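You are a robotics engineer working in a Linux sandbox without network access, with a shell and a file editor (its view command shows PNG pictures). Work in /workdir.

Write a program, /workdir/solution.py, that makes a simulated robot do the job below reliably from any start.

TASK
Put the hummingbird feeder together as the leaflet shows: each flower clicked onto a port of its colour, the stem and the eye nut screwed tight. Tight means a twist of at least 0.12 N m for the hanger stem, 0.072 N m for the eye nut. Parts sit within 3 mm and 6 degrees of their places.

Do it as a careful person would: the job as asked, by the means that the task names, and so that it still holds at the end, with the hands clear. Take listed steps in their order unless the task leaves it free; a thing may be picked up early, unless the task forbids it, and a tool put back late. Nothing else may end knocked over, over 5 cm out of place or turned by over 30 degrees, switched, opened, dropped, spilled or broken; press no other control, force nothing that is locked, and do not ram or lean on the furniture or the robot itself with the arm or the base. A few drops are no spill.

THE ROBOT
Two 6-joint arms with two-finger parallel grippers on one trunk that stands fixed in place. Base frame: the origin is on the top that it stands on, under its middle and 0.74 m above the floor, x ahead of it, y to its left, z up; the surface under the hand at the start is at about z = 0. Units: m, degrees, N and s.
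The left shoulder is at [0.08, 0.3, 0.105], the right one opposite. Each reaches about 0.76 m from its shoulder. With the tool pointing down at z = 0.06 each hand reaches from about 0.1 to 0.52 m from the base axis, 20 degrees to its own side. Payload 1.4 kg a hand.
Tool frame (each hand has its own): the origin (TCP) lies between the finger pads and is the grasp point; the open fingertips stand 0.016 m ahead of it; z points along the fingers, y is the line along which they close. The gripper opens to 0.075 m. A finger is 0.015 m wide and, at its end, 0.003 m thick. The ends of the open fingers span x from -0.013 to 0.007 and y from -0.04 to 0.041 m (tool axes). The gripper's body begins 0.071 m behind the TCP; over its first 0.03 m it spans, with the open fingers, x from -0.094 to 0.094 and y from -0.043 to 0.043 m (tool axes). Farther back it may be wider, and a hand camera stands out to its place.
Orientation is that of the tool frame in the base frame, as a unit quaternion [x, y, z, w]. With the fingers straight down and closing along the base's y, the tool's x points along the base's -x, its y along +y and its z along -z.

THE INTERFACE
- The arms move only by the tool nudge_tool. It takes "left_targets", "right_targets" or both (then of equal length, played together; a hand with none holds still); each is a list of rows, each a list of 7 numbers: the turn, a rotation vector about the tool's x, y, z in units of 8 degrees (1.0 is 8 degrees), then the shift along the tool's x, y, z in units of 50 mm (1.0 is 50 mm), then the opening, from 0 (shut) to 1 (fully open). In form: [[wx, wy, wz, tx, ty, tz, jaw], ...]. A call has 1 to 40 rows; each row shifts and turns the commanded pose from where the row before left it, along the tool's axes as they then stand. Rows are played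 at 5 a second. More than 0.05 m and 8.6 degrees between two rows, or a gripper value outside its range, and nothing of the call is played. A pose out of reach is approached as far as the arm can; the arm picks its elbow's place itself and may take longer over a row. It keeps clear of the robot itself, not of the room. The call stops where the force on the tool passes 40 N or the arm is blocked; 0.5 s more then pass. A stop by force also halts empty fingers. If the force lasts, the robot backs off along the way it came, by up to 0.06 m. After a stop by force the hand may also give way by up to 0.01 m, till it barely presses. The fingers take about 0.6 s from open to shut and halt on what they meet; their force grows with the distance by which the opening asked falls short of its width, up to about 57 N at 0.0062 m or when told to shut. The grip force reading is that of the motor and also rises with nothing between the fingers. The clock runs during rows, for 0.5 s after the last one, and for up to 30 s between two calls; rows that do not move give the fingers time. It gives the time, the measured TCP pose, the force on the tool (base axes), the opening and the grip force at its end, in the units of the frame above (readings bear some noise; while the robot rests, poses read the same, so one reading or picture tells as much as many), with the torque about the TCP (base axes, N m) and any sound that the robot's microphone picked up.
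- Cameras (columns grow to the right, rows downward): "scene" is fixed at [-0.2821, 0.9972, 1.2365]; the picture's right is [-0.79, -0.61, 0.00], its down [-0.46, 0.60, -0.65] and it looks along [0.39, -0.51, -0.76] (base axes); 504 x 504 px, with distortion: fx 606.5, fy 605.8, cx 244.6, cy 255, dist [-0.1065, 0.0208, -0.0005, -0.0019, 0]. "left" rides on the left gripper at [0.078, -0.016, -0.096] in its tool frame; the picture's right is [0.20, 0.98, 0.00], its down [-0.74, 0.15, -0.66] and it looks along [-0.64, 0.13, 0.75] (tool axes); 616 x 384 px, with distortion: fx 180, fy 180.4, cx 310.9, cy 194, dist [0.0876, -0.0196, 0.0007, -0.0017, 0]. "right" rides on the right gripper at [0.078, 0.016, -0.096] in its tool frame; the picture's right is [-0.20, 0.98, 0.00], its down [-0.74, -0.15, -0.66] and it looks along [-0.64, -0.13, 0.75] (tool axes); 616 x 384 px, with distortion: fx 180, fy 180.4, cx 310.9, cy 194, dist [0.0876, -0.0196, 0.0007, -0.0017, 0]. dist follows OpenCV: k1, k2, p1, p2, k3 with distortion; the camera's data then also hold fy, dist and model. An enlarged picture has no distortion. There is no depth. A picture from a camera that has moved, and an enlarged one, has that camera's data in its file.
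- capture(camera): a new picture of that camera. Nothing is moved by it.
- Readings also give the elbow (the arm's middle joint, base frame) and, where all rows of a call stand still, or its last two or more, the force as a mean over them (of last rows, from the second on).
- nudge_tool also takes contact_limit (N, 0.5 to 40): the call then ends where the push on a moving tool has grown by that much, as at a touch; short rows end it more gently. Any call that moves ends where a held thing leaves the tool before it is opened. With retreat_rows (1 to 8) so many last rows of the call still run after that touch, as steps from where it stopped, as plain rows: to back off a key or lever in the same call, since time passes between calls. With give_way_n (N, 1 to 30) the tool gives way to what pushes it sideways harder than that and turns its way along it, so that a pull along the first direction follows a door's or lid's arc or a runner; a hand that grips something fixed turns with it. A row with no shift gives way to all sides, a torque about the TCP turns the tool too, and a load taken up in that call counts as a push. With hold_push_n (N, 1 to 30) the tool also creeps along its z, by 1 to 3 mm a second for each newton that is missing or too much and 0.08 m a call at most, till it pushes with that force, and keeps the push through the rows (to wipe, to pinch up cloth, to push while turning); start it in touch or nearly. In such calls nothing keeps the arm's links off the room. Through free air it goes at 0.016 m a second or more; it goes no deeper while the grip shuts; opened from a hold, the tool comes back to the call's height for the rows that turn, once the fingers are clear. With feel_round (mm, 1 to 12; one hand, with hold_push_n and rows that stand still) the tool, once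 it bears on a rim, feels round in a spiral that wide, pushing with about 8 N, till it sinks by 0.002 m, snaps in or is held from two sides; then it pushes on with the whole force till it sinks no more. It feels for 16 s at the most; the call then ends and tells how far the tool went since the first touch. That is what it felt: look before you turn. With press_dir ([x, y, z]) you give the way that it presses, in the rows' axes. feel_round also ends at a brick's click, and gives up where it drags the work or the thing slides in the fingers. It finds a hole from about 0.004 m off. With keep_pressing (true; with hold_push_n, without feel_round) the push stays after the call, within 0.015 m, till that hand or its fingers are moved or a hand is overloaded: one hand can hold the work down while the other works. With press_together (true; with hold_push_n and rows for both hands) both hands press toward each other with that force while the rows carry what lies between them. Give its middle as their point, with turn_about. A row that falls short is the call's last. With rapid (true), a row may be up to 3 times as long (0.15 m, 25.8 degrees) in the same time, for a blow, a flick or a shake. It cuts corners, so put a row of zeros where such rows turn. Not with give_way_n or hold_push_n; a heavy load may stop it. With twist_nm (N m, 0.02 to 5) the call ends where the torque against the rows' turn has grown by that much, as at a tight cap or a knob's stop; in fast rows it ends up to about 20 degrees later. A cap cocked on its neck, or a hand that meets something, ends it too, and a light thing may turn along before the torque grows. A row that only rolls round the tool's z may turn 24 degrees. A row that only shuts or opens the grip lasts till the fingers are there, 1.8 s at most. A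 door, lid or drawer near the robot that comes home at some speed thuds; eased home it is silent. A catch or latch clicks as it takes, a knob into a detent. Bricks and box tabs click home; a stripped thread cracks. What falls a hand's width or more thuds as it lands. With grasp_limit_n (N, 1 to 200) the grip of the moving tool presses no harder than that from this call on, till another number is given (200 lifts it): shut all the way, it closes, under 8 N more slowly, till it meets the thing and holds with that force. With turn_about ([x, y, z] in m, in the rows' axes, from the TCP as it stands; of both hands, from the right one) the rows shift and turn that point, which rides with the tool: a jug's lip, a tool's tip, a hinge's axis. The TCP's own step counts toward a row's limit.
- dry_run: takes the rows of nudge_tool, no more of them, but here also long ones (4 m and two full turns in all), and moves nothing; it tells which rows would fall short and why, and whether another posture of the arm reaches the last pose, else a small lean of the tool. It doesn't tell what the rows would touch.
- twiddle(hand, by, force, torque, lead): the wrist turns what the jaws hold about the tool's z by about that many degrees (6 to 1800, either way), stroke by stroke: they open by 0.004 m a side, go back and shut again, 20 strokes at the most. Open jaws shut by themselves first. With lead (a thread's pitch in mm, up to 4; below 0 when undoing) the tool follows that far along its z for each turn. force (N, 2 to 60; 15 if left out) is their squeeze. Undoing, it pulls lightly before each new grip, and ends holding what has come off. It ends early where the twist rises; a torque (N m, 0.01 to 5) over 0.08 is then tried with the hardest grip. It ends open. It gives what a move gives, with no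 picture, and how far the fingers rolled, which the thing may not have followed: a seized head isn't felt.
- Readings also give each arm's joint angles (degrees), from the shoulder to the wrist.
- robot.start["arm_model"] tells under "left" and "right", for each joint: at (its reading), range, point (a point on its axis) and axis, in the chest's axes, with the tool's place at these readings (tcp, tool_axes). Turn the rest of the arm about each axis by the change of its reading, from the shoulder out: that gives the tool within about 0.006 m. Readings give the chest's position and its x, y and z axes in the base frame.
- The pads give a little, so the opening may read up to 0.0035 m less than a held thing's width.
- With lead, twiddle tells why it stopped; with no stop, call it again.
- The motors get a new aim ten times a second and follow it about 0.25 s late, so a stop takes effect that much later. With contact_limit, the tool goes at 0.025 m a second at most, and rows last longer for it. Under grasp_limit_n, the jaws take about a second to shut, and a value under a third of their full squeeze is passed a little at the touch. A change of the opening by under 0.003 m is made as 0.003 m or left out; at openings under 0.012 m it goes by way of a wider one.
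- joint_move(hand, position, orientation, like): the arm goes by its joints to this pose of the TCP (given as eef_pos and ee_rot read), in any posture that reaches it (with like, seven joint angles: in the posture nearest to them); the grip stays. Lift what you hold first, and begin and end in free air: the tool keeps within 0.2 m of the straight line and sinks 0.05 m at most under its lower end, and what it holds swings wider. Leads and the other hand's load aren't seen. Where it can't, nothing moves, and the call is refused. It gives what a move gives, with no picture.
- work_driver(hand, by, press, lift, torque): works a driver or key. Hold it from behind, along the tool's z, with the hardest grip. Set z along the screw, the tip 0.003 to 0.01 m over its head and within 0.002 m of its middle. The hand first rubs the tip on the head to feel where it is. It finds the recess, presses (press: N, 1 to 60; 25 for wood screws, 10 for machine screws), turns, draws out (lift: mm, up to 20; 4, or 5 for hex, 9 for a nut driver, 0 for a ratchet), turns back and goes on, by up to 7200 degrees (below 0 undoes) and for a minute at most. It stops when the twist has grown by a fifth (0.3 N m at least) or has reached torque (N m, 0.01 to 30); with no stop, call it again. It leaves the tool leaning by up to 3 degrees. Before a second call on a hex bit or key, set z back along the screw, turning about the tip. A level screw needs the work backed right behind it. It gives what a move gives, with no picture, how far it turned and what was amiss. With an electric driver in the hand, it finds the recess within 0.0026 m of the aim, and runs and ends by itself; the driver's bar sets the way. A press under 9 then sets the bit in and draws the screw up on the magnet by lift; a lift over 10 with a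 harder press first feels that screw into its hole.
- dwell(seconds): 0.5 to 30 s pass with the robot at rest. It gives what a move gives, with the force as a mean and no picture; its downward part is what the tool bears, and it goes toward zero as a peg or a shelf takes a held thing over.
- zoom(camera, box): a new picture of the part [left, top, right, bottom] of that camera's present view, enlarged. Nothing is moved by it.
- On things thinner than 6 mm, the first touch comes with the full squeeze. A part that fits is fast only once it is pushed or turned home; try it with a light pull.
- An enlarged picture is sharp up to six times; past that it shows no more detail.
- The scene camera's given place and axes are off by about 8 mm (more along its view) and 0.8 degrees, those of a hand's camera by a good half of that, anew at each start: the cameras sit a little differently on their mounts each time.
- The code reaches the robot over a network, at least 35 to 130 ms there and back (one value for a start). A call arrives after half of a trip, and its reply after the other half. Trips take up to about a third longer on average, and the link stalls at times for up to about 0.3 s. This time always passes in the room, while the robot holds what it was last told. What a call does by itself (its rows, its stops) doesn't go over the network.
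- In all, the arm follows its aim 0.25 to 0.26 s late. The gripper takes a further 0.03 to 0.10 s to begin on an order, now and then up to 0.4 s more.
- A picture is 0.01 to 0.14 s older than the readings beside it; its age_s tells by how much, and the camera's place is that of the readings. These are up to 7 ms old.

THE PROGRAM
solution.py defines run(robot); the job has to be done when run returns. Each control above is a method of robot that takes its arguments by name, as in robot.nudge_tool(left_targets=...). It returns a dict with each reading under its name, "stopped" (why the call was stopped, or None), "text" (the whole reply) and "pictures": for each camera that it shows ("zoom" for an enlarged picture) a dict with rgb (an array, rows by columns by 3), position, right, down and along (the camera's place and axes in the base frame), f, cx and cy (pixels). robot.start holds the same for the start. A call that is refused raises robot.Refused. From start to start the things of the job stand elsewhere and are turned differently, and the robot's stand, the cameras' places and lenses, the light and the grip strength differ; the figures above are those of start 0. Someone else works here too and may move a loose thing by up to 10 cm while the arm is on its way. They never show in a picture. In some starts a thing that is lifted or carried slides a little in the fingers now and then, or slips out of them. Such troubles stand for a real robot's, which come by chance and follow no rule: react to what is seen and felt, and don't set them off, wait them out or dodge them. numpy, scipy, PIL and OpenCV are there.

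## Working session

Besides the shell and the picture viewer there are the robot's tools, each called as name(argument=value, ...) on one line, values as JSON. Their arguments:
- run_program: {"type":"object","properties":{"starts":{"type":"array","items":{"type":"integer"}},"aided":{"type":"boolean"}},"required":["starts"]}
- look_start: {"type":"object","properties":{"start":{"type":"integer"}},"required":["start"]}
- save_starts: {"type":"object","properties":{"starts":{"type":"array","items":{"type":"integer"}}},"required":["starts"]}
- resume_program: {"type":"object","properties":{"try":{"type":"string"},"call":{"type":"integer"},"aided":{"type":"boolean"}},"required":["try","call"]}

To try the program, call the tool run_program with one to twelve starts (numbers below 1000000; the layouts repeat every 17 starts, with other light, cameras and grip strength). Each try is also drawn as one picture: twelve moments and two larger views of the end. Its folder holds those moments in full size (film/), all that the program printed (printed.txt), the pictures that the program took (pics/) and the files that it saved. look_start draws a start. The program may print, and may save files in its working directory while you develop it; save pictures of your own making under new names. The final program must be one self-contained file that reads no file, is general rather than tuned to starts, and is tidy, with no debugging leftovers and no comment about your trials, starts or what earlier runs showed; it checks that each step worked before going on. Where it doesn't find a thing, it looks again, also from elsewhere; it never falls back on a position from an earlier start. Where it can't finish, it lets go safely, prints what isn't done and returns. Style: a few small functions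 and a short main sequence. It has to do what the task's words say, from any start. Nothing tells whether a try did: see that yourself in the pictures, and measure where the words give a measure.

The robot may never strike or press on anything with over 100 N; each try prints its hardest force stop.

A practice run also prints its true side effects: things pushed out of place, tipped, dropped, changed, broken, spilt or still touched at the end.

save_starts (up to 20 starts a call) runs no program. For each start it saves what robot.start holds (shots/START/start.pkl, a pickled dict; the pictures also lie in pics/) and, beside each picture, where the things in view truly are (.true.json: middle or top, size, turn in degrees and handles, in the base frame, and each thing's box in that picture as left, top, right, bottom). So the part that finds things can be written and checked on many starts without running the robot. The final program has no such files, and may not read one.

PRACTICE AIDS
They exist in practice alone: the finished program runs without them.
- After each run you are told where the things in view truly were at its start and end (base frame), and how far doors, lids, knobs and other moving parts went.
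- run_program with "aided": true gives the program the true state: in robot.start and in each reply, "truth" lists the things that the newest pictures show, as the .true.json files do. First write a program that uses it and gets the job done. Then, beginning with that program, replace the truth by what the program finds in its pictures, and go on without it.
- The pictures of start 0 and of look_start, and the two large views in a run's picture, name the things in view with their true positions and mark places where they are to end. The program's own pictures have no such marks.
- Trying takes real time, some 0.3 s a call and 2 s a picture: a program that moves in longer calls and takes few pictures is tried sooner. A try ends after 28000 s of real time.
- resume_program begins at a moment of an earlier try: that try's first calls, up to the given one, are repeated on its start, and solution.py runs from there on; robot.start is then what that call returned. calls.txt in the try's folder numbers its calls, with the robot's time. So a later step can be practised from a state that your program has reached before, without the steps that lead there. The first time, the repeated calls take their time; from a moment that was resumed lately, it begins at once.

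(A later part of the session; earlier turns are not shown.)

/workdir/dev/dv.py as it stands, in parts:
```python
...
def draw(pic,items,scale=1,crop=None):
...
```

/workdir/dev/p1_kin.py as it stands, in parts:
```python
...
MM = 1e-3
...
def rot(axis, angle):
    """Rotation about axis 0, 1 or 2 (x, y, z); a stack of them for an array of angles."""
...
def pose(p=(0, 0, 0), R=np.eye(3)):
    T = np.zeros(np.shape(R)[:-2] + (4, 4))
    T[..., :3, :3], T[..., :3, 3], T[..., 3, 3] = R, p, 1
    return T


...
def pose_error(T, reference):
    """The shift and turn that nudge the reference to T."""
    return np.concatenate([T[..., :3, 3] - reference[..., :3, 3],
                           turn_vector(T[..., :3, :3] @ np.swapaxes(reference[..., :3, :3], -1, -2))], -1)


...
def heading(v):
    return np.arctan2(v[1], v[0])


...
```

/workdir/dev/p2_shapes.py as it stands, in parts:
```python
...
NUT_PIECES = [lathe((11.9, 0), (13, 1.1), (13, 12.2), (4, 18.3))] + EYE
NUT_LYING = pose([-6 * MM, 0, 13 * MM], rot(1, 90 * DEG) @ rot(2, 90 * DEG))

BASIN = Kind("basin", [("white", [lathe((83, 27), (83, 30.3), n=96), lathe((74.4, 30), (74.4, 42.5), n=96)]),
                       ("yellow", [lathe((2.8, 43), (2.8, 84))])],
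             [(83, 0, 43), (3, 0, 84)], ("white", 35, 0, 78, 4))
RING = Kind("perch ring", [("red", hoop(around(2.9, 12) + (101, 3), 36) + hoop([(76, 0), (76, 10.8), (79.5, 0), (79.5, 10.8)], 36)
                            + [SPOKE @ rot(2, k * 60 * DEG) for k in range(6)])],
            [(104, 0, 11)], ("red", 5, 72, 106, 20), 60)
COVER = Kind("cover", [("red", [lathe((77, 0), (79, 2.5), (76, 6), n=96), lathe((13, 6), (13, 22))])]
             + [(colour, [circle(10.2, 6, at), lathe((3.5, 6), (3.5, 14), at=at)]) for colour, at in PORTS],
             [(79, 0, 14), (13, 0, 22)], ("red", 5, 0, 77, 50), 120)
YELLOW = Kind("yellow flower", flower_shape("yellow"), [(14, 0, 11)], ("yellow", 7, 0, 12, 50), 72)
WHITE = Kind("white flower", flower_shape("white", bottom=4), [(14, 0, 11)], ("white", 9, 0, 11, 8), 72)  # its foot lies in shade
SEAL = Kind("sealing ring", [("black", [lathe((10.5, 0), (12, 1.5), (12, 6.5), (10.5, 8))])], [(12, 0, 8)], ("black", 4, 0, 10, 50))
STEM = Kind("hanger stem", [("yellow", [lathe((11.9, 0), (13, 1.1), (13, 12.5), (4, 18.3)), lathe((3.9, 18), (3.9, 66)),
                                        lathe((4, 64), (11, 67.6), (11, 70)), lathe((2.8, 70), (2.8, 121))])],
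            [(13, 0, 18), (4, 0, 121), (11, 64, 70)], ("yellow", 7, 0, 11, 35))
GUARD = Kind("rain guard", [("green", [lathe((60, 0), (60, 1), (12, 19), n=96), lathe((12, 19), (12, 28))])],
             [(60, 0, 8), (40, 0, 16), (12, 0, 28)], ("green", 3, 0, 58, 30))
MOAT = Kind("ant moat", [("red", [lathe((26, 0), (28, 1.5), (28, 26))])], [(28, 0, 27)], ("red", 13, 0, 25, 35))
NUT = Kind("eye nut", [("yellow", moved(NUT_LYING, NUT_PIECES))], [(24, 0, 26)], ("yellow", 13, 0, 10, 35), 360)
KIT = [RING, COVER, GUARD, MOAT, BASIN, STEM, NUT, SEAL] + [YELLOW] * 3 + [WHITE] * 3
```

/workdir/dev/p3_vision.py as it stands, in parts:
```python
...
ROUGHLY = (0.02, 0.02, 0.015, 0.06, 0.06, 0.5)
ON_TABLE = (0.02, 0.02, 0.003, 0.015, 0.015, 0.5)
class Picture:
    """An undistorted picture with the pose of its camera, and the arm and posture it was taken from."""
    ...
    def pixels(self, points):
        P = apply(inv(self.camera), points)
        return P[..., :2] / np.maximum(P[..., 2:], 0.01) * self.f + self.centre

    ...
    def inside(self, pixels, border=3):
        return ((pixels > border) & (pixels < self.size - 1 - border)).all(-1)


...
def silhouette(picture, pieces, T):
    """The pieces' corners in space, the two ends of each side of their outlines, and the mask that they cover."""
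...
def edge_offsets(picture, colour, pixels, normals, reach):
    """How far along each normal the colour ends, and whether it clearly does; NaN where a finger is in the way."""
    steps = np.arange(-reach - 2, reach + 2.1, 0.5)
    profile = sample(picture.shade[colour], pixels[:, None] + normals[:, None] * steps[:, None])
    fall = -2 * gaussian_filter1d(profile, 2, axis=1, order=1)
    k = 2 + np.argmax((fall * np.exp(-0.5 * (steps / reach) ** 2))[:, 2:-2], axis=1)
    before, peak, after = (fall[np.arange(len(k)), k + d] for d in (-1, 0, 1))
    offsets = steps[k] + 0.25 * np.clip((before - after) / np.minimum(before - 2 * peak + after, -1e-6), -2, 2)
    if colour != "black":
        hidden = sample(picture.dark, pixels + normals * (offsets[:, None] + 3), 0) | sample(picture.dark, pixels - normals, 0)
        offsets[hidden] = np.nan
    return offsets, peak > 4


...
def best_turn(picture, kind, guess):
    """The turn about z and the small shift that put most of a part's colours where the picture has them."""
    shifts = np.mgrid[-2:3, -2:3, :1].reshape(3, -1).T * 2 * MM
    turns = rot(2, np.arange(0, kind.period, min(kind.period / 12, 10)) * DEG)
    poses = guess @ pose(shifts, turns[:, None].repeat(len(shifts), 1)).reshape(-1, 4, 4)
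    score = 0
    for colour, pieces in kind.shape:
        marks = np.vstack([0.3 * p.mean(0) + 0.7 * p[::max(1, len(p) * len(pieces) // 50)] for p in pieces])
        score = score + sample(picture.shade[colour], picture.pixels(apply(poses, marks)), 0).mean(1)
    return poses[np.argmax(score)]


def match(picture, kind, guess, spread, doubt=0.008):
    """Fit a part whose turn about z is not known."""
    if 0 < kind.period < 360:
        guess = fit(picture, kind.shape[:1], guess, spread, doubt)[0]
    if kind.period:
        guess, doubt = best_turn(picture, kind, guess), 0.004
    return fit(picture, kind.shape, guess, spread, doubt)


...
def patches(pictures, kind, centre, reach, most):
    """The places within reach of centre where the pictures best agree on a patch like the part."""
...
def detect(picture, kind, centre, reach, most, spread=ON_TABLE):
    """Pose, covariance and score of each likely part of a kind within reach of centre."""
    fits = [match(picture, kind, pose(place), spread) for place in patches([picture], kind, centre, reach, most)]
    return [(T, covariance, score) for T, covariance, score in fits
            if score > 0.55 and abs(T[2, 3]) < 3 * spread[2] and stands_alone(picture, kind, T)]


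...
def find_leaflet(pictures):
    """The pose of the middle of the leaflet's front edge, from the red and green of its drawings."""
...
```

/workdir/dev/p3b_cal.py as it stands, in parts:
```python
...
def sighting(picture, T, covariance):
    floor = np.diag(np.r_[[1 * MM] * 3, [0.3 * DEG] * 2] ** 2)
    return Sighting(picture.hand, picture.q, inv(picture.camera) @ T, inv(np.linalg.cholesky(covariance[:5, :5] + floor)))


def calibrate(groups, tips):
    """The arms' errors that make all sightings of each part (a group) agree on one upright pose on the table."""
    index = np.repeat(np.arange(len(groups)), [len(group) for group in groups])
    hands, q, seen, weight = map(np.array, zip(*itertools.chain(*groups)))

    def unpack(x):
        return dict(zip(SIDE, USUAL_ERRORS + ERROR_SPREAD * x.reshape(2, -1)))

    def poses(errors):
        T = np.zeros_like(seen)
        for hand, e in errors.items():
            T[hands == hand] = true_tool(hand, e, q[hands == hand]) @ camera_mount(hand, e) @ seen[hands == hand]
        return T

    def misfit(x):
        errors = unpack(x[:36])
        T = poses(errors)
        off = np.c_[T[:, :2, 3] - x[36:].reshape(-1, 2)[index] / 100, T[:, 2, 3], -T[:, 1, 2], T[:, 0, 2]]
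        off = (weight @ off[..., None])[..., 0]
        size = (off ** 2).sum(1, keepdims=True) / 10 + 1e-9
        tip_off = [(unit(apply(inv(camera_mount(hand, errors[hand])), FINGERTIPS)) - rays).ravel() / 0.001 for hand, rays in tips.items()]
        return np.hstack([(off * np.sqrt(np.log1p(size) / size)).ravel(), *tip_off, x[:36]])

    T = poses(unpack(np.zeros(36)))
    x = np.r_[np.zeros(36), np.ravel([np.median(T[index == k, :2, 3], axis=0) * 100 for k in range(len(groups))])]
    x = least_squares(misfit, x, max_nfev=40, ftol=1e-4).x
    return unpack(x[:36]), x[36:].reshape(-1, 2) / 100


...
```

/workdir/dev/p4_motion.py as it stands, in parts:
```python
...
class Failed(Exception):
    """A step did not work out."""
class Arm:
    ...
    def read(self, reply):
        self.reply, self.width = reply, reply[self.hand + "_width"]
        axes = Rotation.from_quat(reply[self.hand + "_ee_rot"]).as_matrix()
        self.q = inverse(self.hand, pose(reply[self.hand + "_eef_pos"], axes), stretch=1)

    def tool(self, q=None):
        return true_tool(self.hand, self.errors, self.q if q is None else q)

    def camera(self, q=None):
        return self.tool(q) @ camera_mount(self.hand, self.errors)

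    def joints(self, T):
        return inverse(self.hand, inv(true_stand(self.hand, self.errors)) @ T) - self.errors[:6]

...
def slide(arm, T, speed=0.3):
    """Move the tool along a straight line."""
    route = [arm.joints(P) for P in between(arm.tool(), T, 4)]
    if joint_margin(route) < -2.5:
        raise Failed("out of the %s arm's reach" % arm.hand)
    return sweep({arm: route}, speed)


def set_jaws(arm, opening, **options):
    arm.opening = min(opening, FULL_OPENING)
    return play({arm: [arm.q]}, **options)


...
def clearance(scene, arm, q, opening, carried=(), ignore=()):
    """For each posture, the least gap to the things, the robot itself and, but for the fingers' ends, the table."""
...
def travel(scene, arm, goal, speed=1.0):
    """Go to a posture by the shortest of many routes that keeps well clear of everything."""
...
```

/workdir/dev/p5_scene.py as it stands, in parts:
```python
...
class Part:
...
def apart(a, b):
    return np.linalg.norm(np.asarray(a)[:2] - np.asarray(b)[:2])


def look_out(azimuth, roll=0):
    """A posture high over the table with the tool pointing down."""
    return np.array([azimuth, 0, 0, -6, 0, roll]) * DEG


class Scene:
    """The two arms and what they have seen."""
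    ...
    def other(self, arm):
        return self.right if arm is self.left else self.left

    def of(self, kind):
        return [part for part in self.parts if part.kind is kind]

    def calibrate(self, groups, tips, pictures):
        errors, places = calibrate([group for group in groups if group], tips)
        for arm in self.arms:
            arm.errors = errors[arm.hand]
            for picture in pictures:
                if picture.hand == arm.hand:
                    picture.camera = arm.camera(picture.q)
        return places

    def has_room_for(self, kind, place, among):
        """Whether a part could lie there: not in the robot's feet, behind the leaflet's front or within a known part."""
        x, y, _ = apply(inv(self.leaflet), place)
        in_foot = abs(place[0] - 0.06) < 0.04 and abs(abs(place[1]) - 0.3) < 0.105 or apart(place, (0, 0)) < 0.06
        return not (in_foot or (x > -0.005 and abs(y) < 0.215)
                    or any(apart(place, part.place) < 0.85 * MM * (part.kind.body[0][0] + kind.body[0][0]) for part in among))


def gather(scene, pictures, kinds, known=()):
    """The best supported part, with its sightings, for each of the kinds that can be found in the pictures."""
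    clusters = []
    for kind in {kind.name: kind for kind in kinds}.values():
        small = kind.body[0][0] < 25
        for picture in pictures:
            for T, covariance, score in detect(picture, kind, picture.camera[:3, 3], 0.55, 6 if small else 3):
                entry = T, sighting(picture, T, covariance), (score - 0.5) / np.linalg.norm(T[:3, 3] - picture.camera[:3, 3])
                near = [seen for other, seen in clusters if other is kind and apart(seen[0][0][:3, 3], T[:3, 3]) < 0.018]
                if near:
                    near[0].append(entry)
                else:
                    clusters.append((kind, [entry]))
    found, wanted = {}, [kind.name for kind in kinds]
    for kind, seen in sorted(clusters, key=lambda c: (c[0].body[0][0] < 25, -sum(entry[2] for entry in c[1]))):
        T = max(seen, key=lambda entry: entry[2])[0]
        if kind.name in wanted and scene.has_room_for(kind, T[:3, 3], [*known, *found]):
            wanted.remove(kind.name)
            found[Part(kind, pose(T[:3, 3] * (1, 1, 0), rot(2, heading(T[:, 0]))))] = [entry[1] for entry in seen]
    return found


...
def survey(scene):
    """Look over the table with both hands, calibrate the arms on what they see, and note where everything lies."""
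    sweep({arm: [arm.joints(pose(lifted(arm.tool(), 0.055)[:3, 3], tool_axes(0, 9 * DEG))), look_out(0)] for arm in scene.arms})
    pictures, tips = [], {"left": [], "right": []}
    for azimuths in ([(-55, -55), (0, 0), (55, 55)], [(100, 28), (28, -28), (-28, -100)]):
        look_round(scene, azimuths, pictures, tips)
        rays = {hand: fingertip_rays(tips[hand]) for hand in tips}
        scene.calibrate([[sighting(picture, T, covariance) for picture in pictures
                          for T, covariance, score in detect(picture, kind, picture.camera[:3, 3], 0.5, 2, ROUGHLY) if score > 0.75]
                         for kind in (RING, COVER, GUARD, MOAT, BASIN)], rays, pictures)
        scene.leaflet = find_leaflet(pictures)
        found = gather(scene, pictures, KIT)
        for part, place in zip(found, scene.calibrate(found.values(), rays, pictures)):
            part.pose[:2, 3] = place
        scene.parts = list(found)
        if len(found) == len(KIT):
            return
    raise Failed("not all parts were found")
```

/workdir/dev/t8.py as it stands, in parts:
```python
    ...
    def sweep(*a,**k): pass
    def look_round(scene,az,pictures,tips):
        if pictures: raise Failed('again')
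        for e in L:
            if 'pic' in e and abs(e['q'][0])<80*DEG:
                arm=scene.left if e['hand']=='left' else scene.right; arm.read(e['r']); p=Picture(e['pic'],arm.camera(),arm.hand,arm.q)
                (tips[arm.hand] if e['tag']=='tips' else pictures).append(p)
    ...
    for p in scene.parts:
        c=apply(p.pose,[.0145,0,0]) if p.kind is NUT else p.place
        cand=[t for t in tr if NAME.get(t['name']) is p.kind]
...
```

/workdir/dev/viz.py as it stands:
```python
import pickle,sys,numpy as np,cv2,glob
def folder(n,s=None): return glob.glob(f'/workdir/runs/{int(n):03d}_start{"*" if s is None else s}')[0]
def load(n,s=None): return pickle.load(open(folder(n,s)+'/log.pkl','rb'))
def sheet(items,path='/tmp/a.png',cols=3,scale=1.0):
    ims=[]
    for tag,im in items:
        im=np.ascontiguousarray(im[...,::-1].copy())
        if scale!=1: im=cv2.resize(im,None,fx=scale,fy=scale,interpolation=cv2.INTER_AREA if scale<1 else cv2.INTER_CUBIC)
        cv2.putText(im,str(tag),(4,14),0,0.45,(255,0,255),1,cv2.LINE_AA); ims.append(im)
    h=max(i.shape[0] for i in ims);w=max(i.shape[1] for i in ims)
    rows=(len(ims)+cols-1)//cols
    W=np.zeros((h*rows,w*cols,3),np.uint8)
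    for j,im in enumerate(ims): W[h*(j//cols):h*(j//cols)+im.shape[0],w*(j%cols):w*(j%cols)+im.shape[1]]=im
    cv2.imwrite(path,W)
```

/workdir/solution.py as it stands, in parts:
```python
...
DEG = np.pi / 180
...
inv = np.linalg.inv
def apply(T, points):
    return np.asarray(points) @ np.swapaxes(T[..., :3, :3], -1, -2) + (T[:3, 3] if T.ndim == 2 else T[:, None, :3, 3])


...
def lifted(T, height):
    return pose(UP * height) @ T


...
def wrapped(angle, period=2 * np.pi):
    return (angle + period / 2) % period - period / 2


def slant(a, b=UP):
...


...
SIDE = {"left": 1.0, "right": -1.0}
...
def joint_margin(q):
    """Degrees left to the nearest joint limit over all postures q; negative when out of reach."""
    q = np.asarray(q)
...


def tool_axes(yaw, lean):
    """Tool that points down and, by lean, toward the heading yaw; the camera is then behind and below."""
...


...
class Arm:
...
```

```bash
cd /workdir/dev; python3 - <<'E'
s=open('p3_vision.py').read()
s=s.replace('''    if colour != "black":
        valid &= cv2.remap(np.uint8(picture.dark), pixels, None, cv2.INTER_NEAREST) == 0
    shade, valid = cv2.remap(picture.shade[colour], pixels, None, cv2.INTER_LINEAR), np.float32(valid)
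''','''    robot = cv2.remap(np.uint8(picture.dark), pixels, None, cv2.INTER_NEAREST)
    if colour == "black":
        robot = cv2.morphologyEx(robot, cv2.MORPH_OPEN, np.ones((11, 11)))
    shade, valid = cv2.remap(picture.shade[colour], pixels, None, cv2.INTER_LINEAR), np.float32(valid & (robot == 0))
''')
s=s.replace('''.reshape(3, -1).T * 2 * MM
''','''.reshape(3, -1).T * (3.5 if kind.period == 360 else 2) * MM
''')
open('p3_vision.py','w').write(s)
s=open('p2_shapes.py').read()
s=s.replace("pose([-6 * MM, 0, 13 * MM]","pose([-14 * MM, 0, 13 * MM]").replace('[(24, 0, 26)], ("yellow", 13, 0, 10, 35), 360)','[(22, 0, 26)], ("yellow", 13, 0, 18, 25), 360)')
s=s.replace("KIT = [RING, COVER, GUARD, MOAT, BASIN, STEM, NUT, SEAL] + [YELLOW] * 3 + [WHITE] * 3","LARGE = [COVER, BASIN, RING, GUARD, MOAT]\nKIT = LARGE + [STEM] + [YELLOW] * 3 + [NUT, SEAL] + [WHITE] * 3")
open('p2_shapes.py','w').write(s)
s=open('p5_scene.py').read()
a=s.index('def gather('); b=s.index('def look_round')
s=s[:a]+'''def gather(scene, pictures, kinds, known=(), spread=ON_TABLE):
    """The parts of the given kinds that the pictures show best, each with its sightings."""
    found = {}
    for kind, wanted in itertools.groupby(kinds):
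        count, candidates = len(list(wanted)), []
        places = [place for place in patches(pictures, kind, (0.3, 0), (0.45, 0.88), 30) if scene.has_room_for(kind, place, [*known, *found])]
        for place in places[:count + 3]:
            views = sorted((p for p in pictures if p.inside(p.pixels(place))), key=lambda p: apart(p.camera[:3, 3], place))
            seen = [(score, T, sighting(picture, T, covariance)) for picture in views[:9]
                    for T, covariance, score in detect(picture, kind, place, 4 * spread[2], 1, spread)]
            if seen:
                candidates.append(sorted(seen, key=lambda entry: -entry[0]))
        for seen in sorted(candidates, key=lambda seen: -sum(entry[0] - 0.6 for entry in seen))[:count]:
            T = seen[0][1]
            found[Part(kind, pose(T[:3, 3] * (1, 1, 0), rot(2, heading(T[:, 0]))))] = [entry[2] for entry in seen]
    return found


'''+s[b:]
a=s.index('        scene.calibrate([[sighting'); b=s.index('        scene.leaflet = find')
s=s[:a]+'''        scene.leaflet = find_leaflet(pictures)
        scene.calibrate(gather(scene, pictures, LARGE, spread=ROUGHLY).values(), rays, pictures)
'''+s[b:]
s=s.replace("calibrate([group for group in groups if group], tips)","calibrate(groups, tips)")
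open('p5_scene.py','w').write(s)
E
sed -i 's/\[.0145,0,0\]/[.0065,0,0]/' t8.py
python3 t8.py 8 0 1 3 & python3 t8.py 8 4 6 7 > /tmp/o2; wait; cat /tmp/o2
```

```text
cover yaw 30; perch ring yaw 29; eye nut yaw -19; 
 0 t 32 14 mean [ 1.12 -2.59] cove:2 basi:2 perc:1 rain:0 ant :1 hang:2 yell:4 yell:3 yell:5 eye :9 seal:1194 whit:2 whit:3 whit:4 leaf [-2.02  1.36] 0
cover yaw 30; perch ring yaw 30; eye nut yaw -90; 
 1 t 28 14 mean [ 1.75 -4.87] cove:1 basi:4 perc:4 rain:0 ant :3 hang:6 yell:1 yell:2 yell:3 eye :4 seal:5 whit:1 whit:3 whit:2 leaf [1.03 2.94] 0
cover yaw 30; perch ring yaw 29; eye nut yaw -90; 
 3 t 29 14 mean [ 7.71 -8.06] cove:2 basi:2 perc:4 rain:0 ant :1 hang:3 yell:3 yell:1 yell:3 eye :3 seal:3 whit:4 whit:4 whit:6 leaf [-3.68  5.1 ] 2
cover yaw 30; perch ring yaw 30; eye nut yaw -89; 
 4 t 28 14 mean [-7.67 -1.43] cove:1 basi:0 perc:1 rain:0 ant :2 hang:1 yell:1 yell:2 yell:2 eye :4 seal:1 whit:2 whit:3 whit:3 leaf [-5.38  3.21] 1
cover yaw 29; perch ring yaw -30; eye nut yaw -100; 
 6 t 28 14 mean [ 3.24 -1.12] cove:1 basi:2 perc:2 rain:1 ant :3 hang:4 yell:4 yell:2 yell:4 eye :1 seal:nan whit:3 whit:3 whit:2 leaf [-4.03  3.94] 2
cover yaw 30; perch ring yaw -29; eye nut yaw 90; 
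 7 t 29 14 mean [-3.44 -0.45] cove:1 basi:2 perc:2 rain:2 ant :2 hang:2 yell:1 yell:1 yell:1 eye :8 seal:2 whit:2 whit:4 whit:2 leaf [-5.33  5.72] 2
```

```bash
cd /workdir/dev; python3 - <<'E'
s=open('p3_vision.py').read()
s=s.replace("p[::max(1, len(p) * len(pieces) // 50)] for p in pieces])","p[::1 + sum(map(len, pieces)) // 60] for p in pieces])")
s=s.replace('''def match(picture, kind, guess, spread, doubt=0.008):''','''def match(picture, kind, guess, spread, doubt=0.008, screen=0):''').replace("kind.shape[:1], guess, spread, doubt)[0]","kind.shape[:1], guess, spread, doubt, screen)[0]").replace("return fit(picture, kind.shape, guess, spread, doubt)","return fit(picture, kind.shape, guess, spread, doubt, screen)")
open('p3_vision.py','w').write(s)
s=open('p5_scene.py').read()
s=s.replace("            if seen:\n","            if sum(entry[0] - 0.6 for entry in seen) > 0.25:\n")
open('p5_scene.py','w').write(s)
E
cat > p6_pick.py <<'E'


# ------------------------------------------------------------------- picking


class Hold(NamedTuple):
    width: float  # mm between the fingers
    floor: float  # mm: height of the fingers' ends in the part's frame
    reach: float  # mm along the fingers, from the TCP, at which they pinch
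    force: float = 200


HOLDS = {"perch ring": Hold(6, -1, 13), "cover": Hold(26, 8, 9), "basin": Hold(6, 68, 8), "yellow flower": Hold(26.5, 1.5, 12),
         "white flower": Hold(26.5, 1.5, 12), "sealing ring": Hold(24, 0.5, 13, 8), "hanger stem": Hold(22, 61, 8),
         "rain guard": Hold(24, 19.5, 12), "ant moat": Hold(56, 10, 8, 25), "eye nut": Hold(26, 4, 7)}
FINGER_ENDS = np.array([[5, 0, 16], [-4, 0, 16], [-12, 0, 3]]) * MM
GAP = 0.014  # by which the open fingers clear a part


def pinch(hold, yaw, lean, at=(0, 0)):
    """The tool's pose in a part's frame for a hold on the vertical through at."""
    R = tool_axes(yaw, lean)
    tip = R @ [0.001, 0, hold.reach * MM]
    return pose([at[0] - tip[0], at[1] - tip[1], hold.floor * MM - (FINGER_ENDS @ R[2]).min()], R)


def grasps(kind, leans):
    """The ways to take a part."""
    if kind is RING:
        spots = [(a + side, rot(2, a * DEG)[:2, 0] * 0.101) for a in np.add.outer(np.arange(0, 360, 60), (20, 40)).ravel() for side in (90, -90)]
    elif kind is NUT:
        spots = [(a, (-0.006, 0)) for a in (0, 180)]
    else:
        spots = [(a, (0, 0)) for a in (range(18, 360, 36) if kind.period == 72 else range(0, 360, 20))]
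    return [pinch(HOLDS[kind.name], yaw * DEG, lean * DEG, at) for yaw, at in spots for lean in leans]


def awkwardness(scene, arm, T, opening, rise=0.04, carried=(), ignore=()):
    """How badly a tool pose, and the way down to it, suit an arm; infinite where they cannot be had."""
    q = np.array([arm.joints(lifted(T, height)) for height in (0, rise)])
    margin = joint_margin(q)
    if margin < 0:
        return np.inf
    gap = clearance(scene, arm, q, opening, carried, ignore).min()
    bend = q[0, 2] / DEG
    return np.inf if gap < -0.002 else (max(0, 0.02 - gap) * 250 + max(0, 6 - margin) / 4 + slant(-T[:3, 2]) / (15 * DEG)
                                        + (q[0, 5] / (70 * DEG)) ** 2 + max(0, -15 - bend) / 15)


def best_seat(scene, arm, part, grip, seats, rise):
    """Cost and pose of the seat at which the arm best sets down a part that it holds."""
    opening = HOLDS[part.kind.name].width * MM + GAP
    ignore = [other for other in scene.parts if other is part or other.mounted]
    return min(((awkwardness(scene, arm, seat @ inv(grip), opening, rise, ignore=ignore), seat) for seat in seats), key=lambda entry: entry[0])


def turned(seat, step=20):
    return [seat @ pose(R=rot(2, a * DEG)) for a in range(0, 360, step)]


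def plan_pick(scene, part, seats, rise, arms, leans=(0, 8, 16, 24, 32, -8)):
    """The arm and grasp that suit both the place where a part lies and one of its seats."""
    opening = HOLDS[part.kind.name].width * MM + GAP
    options = [(awkwardness(scene, arm, part.pose @ grasp, opening, ignore=[part]), arm, grasp) for arm in arms for grasp in grasps(part.kind, leans)]
    best = np.inf, None, None
    for cost, arm, grasp in sorted(options, key=lambda entry: entry[0]):
        if cost < best[0]:
            best = min(best, (cost + best_seat(scene, arm, part, inv(grasp), seats, rise)[0], arm, grasp), key=lambda entry: entry[0])
    return best


def park(scene, arm):
    goal = look_out(35 * SIDE[arm.hand]) + np.array([0, -10, 8, -4, 0, 0]) * DEG
    if abs(arm.q - goal).max() > 5 * DEG:
        travel(scene, arm, goal)


def extent(kind):
    """The middle of a part in its frame, and a radius round it that holds all of it."""
    corners = np.vstack([piece for _, pieces in kind.shape for piece in pieces])
    middle = (corners.min(0) + corners.max(0)) / 2
    return middle, np.linalg.norm(corners - middle, axis=1).max()


def nearest_turn(T, reference, period):
    """Of the poses in which a part looks the same, the one turned least from the reference."""
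    angle = heading((inv(reference) @ T)[:, 0])
    return T @ pose(R=rot(2, (wrapped(angle, period * DEG) if period else 0) - angle))


def look_at(arm, part, doubt=0.008):
    """Correct a part's pose from a close picture; False if it is not there."""
    middle, radius = extent(part.kind)
    picture = arm.photo(apply(part.pose, middle), radius + 2 * doubt)
    T, _, score = match(picture, part.kind, part.pose, (0.01, 0.01, 0.002, 0.008, 0.008, 0.5), doubt)
    if score > 0.55:
        part.pose = nearest_turn(pose(T[:3, 3], rot(2, heading(T[:, 0]))), part.pose, part.kind.period)
    return score > 0.55


def settle(arm, T, tolerance=0.001, tries=3):
    for _ in range(tries):
        slide(arm, T)
        if np.linalg.norm(apply(arm.tool(), FINGERTIPS.mean(0)) - apply(T, FINGERTIPS.mean(0))) < tolerance:
            break


def look_at_held(arm, picture=None):
    """Correct the pose of the held part in the tool's frame; gives the score of the fit."""
    kind, guess = arm.held.kind, arm.tool() @ arm.grip
    middle, radius = extent(kind)
    picture = picture or arm.photo(apply(guess, middle), radius + 0.008)
    T, _, score = fit(picture, kind.shape, guess, (0.003, 0.003, 0.002, 0.03, 0.03, 0.1), 0.005)
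    arm.grip = inv(arm.tool()) @ T
    return score


def pick(scene, part, seats, rise):
    hold = HOLDS[part.kind.name]
    cost, arm, grasp = plan_pick(scene, part, seats, rise, scene.arms)
    if arm is None:
        raise Failed("no way to take the " + part.kind.name)
    park(scene, scene.other(arm))
    arm.opening = FULL_OPENING
    travel(scene, arm, arm.joints(lifted(part.pose @ grasp, 0.04)))
    if not look_at(arm, part):
        raise Failed("the %s is not there" % part.kind.name)
    arm.opening = hold.width * MM + GAP
    slide(arm, lifted(part.pose @ grasp, 0.016))
    look_at(arm, part, 0.004)
    settle(arm, part.pose @ grasp, 0.0015, 2)
    set_jaws(arm, 0, grasp_limit_n=hold.force)
    arm.held, arm.grip = part, inv(arm.tool()) @ part.pose
    slide(arm, lifted(arm.tool(), 0.03))
    look_at_held(arm)
    return arm
E
cat > h_dev.py <<'E'


# ===================================================================== dev hooks
import pickle, base64, zlib, traceback, time as _time
np.set_printoptions(precision=1, suppress=True, linewidth=200)
DEV = dict(calls=0, shots=[], log=[], t=0, quiet=True, names={})
def say(*a): print('[%d %.0fs]' % (DEV['calls'], DEV['t']), *a)
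def mm(v): return np.round(np.asarray(v) * 1e3, 1)
def show(e): return '%s %s' % (mm(e[:3]), np.round(e[3:] / DEG, 1))
def extra(r): return ' | '.join(l for l in r['text'].split('\n') if not l.startswith(('left_', 'right_', 'chest', 'time', 'left joints', 'right joints')))
class Proxy:
    def __init__(s, robot): s._r, s.start, s.Refused = robot, robot.start, robot.Refused
    def __getattr__(s, name):
        f = getattr(s._r, name)
        def call(**k):
            DEV['calls'] += 1; r = f(**k); DEV['t'] = r.get('time_s', DEV['t'])
            if name != 'zoom':
                DEV['log'].append(dict(n=DEV['calls'], name=name, args=k, r={a: b for a, b in r.items() if a != 'pictures'}, aims={a.hand: (a.aim, a.way) for a in DEV['scene'].arms}))
                if extra(r) or r['stopped']: say('  ~', name, r['stopped'], extra(r)[:330])
            return r
        return call
_photo = Arm.photo
def photo(s, *a, **k):
    p = _photo(s, *a, **k); p.n = DEV['calls']; p.fits = []; DEV['shots'].append(p); return p
Arm.photo = photo
_fit = fit
def fit(picture, shape, guess, spread, doubt=0.008, screen=0):
    r = _fit(picture, shape, guess, spread, doubt, screen)
    if not DEV['quiet'] and hasattr(picture, 'fits'):
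        name = next((k.name for k in list(globals().values()) if isinstance(k, Kind) and k.shape[0][1] is shape[0][1]), shape[0][0])
        picture.fits = [f for f in picture.fits if f[0] != name] + [(name, shape, r[0], r[2], guess, spread, doubt, r[1])]
    return r
def kinds(): return {k.name: k for k in list(globals().values()) if isinstance(k, Kind)}
def checkpoint(scene, tag):
    parts = scene.parts
    st = dict(leaflet=scene.leaflet, parts=[{**vars(p), 'kind': p.kind.name} for p in parts], calls=DEV['calls'],
              extra={k: v for k, v in vars(scene).items() if k not in ('robot', 'parts', 'leaflet', 'left', 'right', 'arms')},
              arms=[{**{k: v for k, v in vars(a).items() if k not in ('robot', 'reply')}, 'held': parts.index(a.held) if a.held else None} for a in scene.arms])
    pickle.dump(st, open('ck_%s.pkl' % tag, 'wb')); say('CHECKPOINT', tag)
def restore(scene):
    st = pickle.loads(zlib.decompress(base64.b64decode(STATE))); scene.leaflet = st['leaflet']; DEV['calls'] = st['calls']; vars(scene).update(st['extra'])
    for d in st['parts']:
        p = Part(None, None); vars(p).update(d); p.kind = kinds()[d['kind']]; scene.parts.append(p)
    for a, d in zip(scene.arms, st['arms']):
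        vars(a).update(d); a.held = None if d['held'] is None else scene.parts[d['held']]
def dump():
    out = [dict(n=p.n, rgb=p.rgb.astype(np.uint8), f=p.f, cx=p.centre[0], cy=p.centre[1], camera=p.camera, hand=p.hand, q=p.q, fits=p.fits) for p in DEV['shots']]
    pickle.dump(dict(shots=out, log=DEV['log'], errors={a.hand: a.errors for a in DEV['scene'].arms}), open('dev.pkl', 'wb'))
def dev_run(robot, body):
    scene = DEV['scene'] = Scene(Proxy(robot))
    try:
        if STATE: restore(scene)
        body(scene)
    except Exception:
        print(traceback.format_exc()[-900:])
    finally:
        dump()
def traced(name, after=None):
    f = globals()[name]
    def g(*a, **k):
        r = f(*a, **k)
        if after: after(r, *a, **k)
        return r
    globals()[name] = g
def tipx(arm, T): return show(pose_error(arm.tool(), T))
E
cat > build.py <<'E'
import sys,glob,base64,zlib,pickle
# usage: build.py experiment.py [run start checkpoint]
src=''.join(open(f).read() for f in sorted(glob.glob('/workdir/dev/p[1-9]*.py')))
if len(sys.argv)>1:
    st=''
    if len(sys.argv)>2:
        d=glob.glob(f'/workdir/runs/{int(sys.argv[2]):03d}_*start{sys.argv[3]}*')[0]; raw=open(f'{d}/ck_{sys.argv[4]}.pkl','rb').read()
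        st=base64.b64encode(zlib.compress(raw)).decode(); print(d,'call',pickle.loads(raw)['calls'])
    src+=open('/workdir/dev/h_dev.py').read()+f'STATE={st!r}\n'+open(sys.argv[1]).read()
open('/workdir/solution.py','w').write(src); compile(src,'solution.py','exec')
E
cat > ov.py <<'E'
from dv import *
# usage: ov.py run start [call numbers | a-b] : overlays of fits
def dev(n,s='*'): return pickle.load(open(glob.glob(f'/workdir/runs/{int(n):03d}_*start{s}')[0]+'/dev.pkl','rb'))
def pic_of(d):
    p=Picture(d,d['camera'],d['hand'],d['q']); p.n=d['n']; p.fits=d['fits']; return p
if __name__=='__main__':
    D=dev(sys.argv[1],sys.argv[2]); sel=set(); sc=.8; cols=3
    for a in sys.argv[3:]:
        if a[0]=='s': sc=float(a[1:])
        elif a[0]=='c': cols=int(a[1:])
        else: sel|=set(range(int(a.split('-')[0]),int(a.split('-')[-1])+1))
    out=[]
    for d in D['shots']:
        if d['n'] in sel or (not sel and d['fits']):
            p=pic_of(d); out.append(('%d %s '%(d['n'],d['hand'][0])+' '.join('%s %.2f'%(f[0][:6],f[3]) for f in d['fits']),draw(p,[(f[1],f[2]) for f in d['fits']],sc)))
    sheet(out[:18],cols=cols)
E
cat > x1.py <<'E'
traced('slide',lambda r,arm,T,*a,**k: say('slide err',tipx(arm,T),'F',arm.reply[arm.hand+'_contact_force']))
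traced('travel',lambda r,scene,arm,goal,*a,**k: say('travel',arm.hand,goal/DEG,'err',tipx(arm,arm.tool(goal))))
traced('look_at',lambda r,arm,part,*a,**k: say('look',part.kind.name,r,mm(part.place)))
traced('look_at_held',lambda r,arm,*a,**k: say('held %.2f'%r,'width',mm(arm.width),mm(arm.grip[:3,3]),'axis',mm((arm.tool()@arm.grip)[:2,2])*.0573))
def body(scene):
    if not STATE:
        survey(scene); checkpoint(scene,'survey')
    DEV['quiet']=False
    for a in scene.arms: say(a.hand,a.errors[:6]/DEG,mm(a.errors[12:15]))
    basin,ring=scene.of(BASIN)[0],scene.of(RING)[0]; basin.mounted=True
    seats=turned(lifted(basin.pose,.0303),10)
    arm=pick(scene,ring,seats,.07); checkpoint(scene,'ring_held')
    cost,seat=best_seat(scene,arm,ring,arm.grip,seats,.07)
    travel(scene,arm,arm.joints(lifted(seat,.07)@inv(arm.grip)),.6)
    for h in (.03,.016,.016):
        p=arm.photo(); look_at_held(arm,p)
        T,_,sc=fit(p,BASIN.shape,basin.pose,(.01,.01,.003,.01,.01,.5),.008,silhouette(p,RING.shape[0][1],arm.tool()@arm.grip)[2])
        seat=nearest_turn(lifted(pose(T[:3,3]),.0303),arm.tool()@arm.grip,0); basin.pose=pose(T[:3,3])
        say('basin %.2f'%sc,mm(T[:3,3]),'ring-seat',show(pose_error(arm.tool()@arm.grip,seat)))
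        slide(arm,lifted(seat,h)@inv(arm.grip))
    checkpoint(scene,'ring_over')
    slide(arm,lifted(seat,-.002)@inv(arm.grip),.1); look_at_held(arm,arm.photo()); say('ring-seat',show(pose_error(arm.tool()@arm.grip,seat)))
    set_jaws(arm,.02); ring.pose=seat; ring.mounted=True; arm.held=None
    slide(arm,lifted(arm.tool(),.06)); look_at(arm,ring); checkpoint(scene,'ring_done')
def run(robot): dev_run(robot,body)
E
python3 build.py x1.py
```

```text
(no output)
```

run_program(starts=[12])

```text
start 12: the program ran to its end; ended at 87 s after 56 calls; force stops 0; side effects: none; picture: runs/009_start12/film.png
truly, at the start (base frame, m): nectar basin middle [0.255, -0.001, 0.042], turned -175.0 degrees; perch ring middle [0.317, 0.245, 0.006], turned 171.0 degrees; feeder cover middle [0.259, -0.203, 0.011], turned -173.0 degrees; sealing ring middle [0.272, 0.476, 0.004], turned -14.0 degrees; rain guard middle [0.462, -0.134, 0.014], turned -155.0 degrees; ant moat middle [0.266, -0.405, 0.013], turned -117.0 degrees; yellow feeding flower middle [0.166, -0.403, 0.006], turned 158.0 degrees; white feeding flower middle [0.176, -0.351, 0.006], turned 109.0 degrees; yellow feeding flower middle [0.463, -0.277, 0.006], turned 107.0 degrees; white feeding flower middle [0.536, -0.425, 0.006], turned 153.0 degrees; yellow feeding flower middle [0.571, -0.339, 0.006], turned -66.0 degrees; white feeding flower middle [0.388, -0.333, 0.006], turned -42.0 degrees; hanger stem middle [0.254, 0.432, 0.061], turned -83.0 degrees; eye nut middle [0.172, 0.537, 0.013], turned -134.0 degrees; leaflet middle [0.599, 0.249, 0.133], turned -90.0 degrees
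truly, at the end (base frame, m): nectar basin middle [0.255, -0.001, 0.042], turned -175.0 degrees; perch ring middle [0.255, 0.0, 0.036], turned 170.0 degrees; feeder cover middle [0.259, -0.203, 0.011], turned -173.0 degrees; sealing ring middle [0.272, 0.476, 0.004], turned -14.0 degrees; rain guard middle [0.462, -0.134, 0.014], turned -155.0 degrees; ant moat middle [0.266, -0.405, 0.013], turned -117.0 degrees; yellow feeding flower middle [0.166, -0.403, 0.006], turned 158.0 degrees; white feeding flower middle [0.176, -0.351, 0.006], turned 109.0 degrees; yellow feeding flower middle [0.463, -0.277, 0.006], turned 107.0 degrees; white feeding flower middle [0.536, -0.425, 0.006], turned 153.0 degrees; yellow feeding flower middle [0.571, -0.339, 0.006], turned -66.0 degrees; white feeding flower middle [0.388, -0.333, 0.006], turned -42.0 degrees; hanger stem middle [0.254, 0.432, 0.061], turned -83.0 degrees; eye nut middle [0.172, 0.537, 0.013], turned -134.0 degrees; leaflet middle [0.599, 0.249, 0.133], turned -90.0 degrees
[34 28s] CHECKPOINT survey
[34 28s] left [ 0.3  0.1  0.1 -0.6  0.3 -0. ] [ 0.4  3.1 -2.3]
[34 28s] right [-0.6  0.5  0.4  2.4  2.2  2.1] [ 1.5  3.  -2.8]
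[35 56s] travel right [-35. -10.   8. -10.   0.   0.] err [ 3.4 -2.5  4.7] [-0.3 -1.1  0.2]
[36 62s] travel left [ 10.6   6.6  24.3 -29.7  -0.3   0.8] err [-4.   2.3 -1.5] [0.6 0.8 0.4]
[37 62s] look perch ring True [310.6 248.7   0.5]
[38 64s] slide err [2.3 3.1 1.6] [ 0.5 -0.3 -0.1] F [-4.3, 0.2, 0.5]
[39 64s] look perch ring True [311.3 247.6   1.9]
[40 67s] slide err [-2.7  2.1  0.6] [0.6 0.4 0.3] F [-5.6, 0.2, 1.2]
[41 68s] slide err [-2.4  2.2  0.5] [ 0.4  0.3 -0.3] F [-4.0, -0.4, 0.5]
[43 71s] slide err [-0.9 -0.6 -4.2] [-0.   0.6  0. ] F [0.8, 0.3, -2.6]
[44 71s] held 0.87 width 4.8 [   0.7 -100.7   15.1] axis [0.5 0.2]
[44 71s] CHECKPOINT ring_held
[45 76s] travel left [-39.9  26.1 -15.1  -9.5  -0.8   2.9] err [-0.5  2.3 -3.8] [ 1.2  0.3 -0.1]
[46 76s] held 0.80 width 4.8 [   0.9 -100.7   15.3] axis [ 0.4 -1.2]
[46 76s] basin 0.94 [252.    5.1   1.3] ring-seat [-2.  -0.8 63.3] [1.2 0.4 0. ]
[47 78s] slide err [-0.1  0.1 -0.9] [ 0.5 -0.  -0.4] F [3.4, -3.7, 0.6]
[48 78s] held 0.77 width 4.8 [   1.  -100.6   15.2] axis [-0.1 -0.7]
[48 78s] basin 0.94 [252.4   3.6   1.6] ring-seat [-1.   2.2 28. ] [ 0.7 -0.1 -0. ]
[49 79s] slide err [1.1 1.3 0.7] [ 0.3 -0.3 -0.3] F [-0.4, -0.7, 0.9]
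[50 79s] held 0.76 width 4.8 [   0.9 -100.6   15.4] axis [-0.4 -0.3]
[50 79s] basin 0.87 [252.1   3.5   0.8] ring-seat [ 1.1  1.8 16.6] [ 0.3 -0.4 -0. ]
[51 81s] slide err [1.6 1.2 0.3] [ 0.3 -0.5 -0. ] F [-0.8, 0.7, 1.6]
[51 81s] CHECKPOINT ring_over
[52 83s] slide err [0.3 0.8 2.6] [ 0.  -0.2 -0.1] F [2.1, -2.2, 5.4]
[53 83s] held 0.63 width 4.8 [   0.9 -100.6   15. ] axis [-0.2  0. ]
[53 83s] ring-seat [0.3 0.9 0.7] [-0.  -0.2  0.5]
[55 87s] slide err [-0.8 -0.2 -3.2] [ 0.1  0.4 -0.1] F [0.5, 0.2, -2.2]
[56 87s] look perch ring True [250.8   4.4  32.4]
[56 87s] CHECKPOINT ring_done
```

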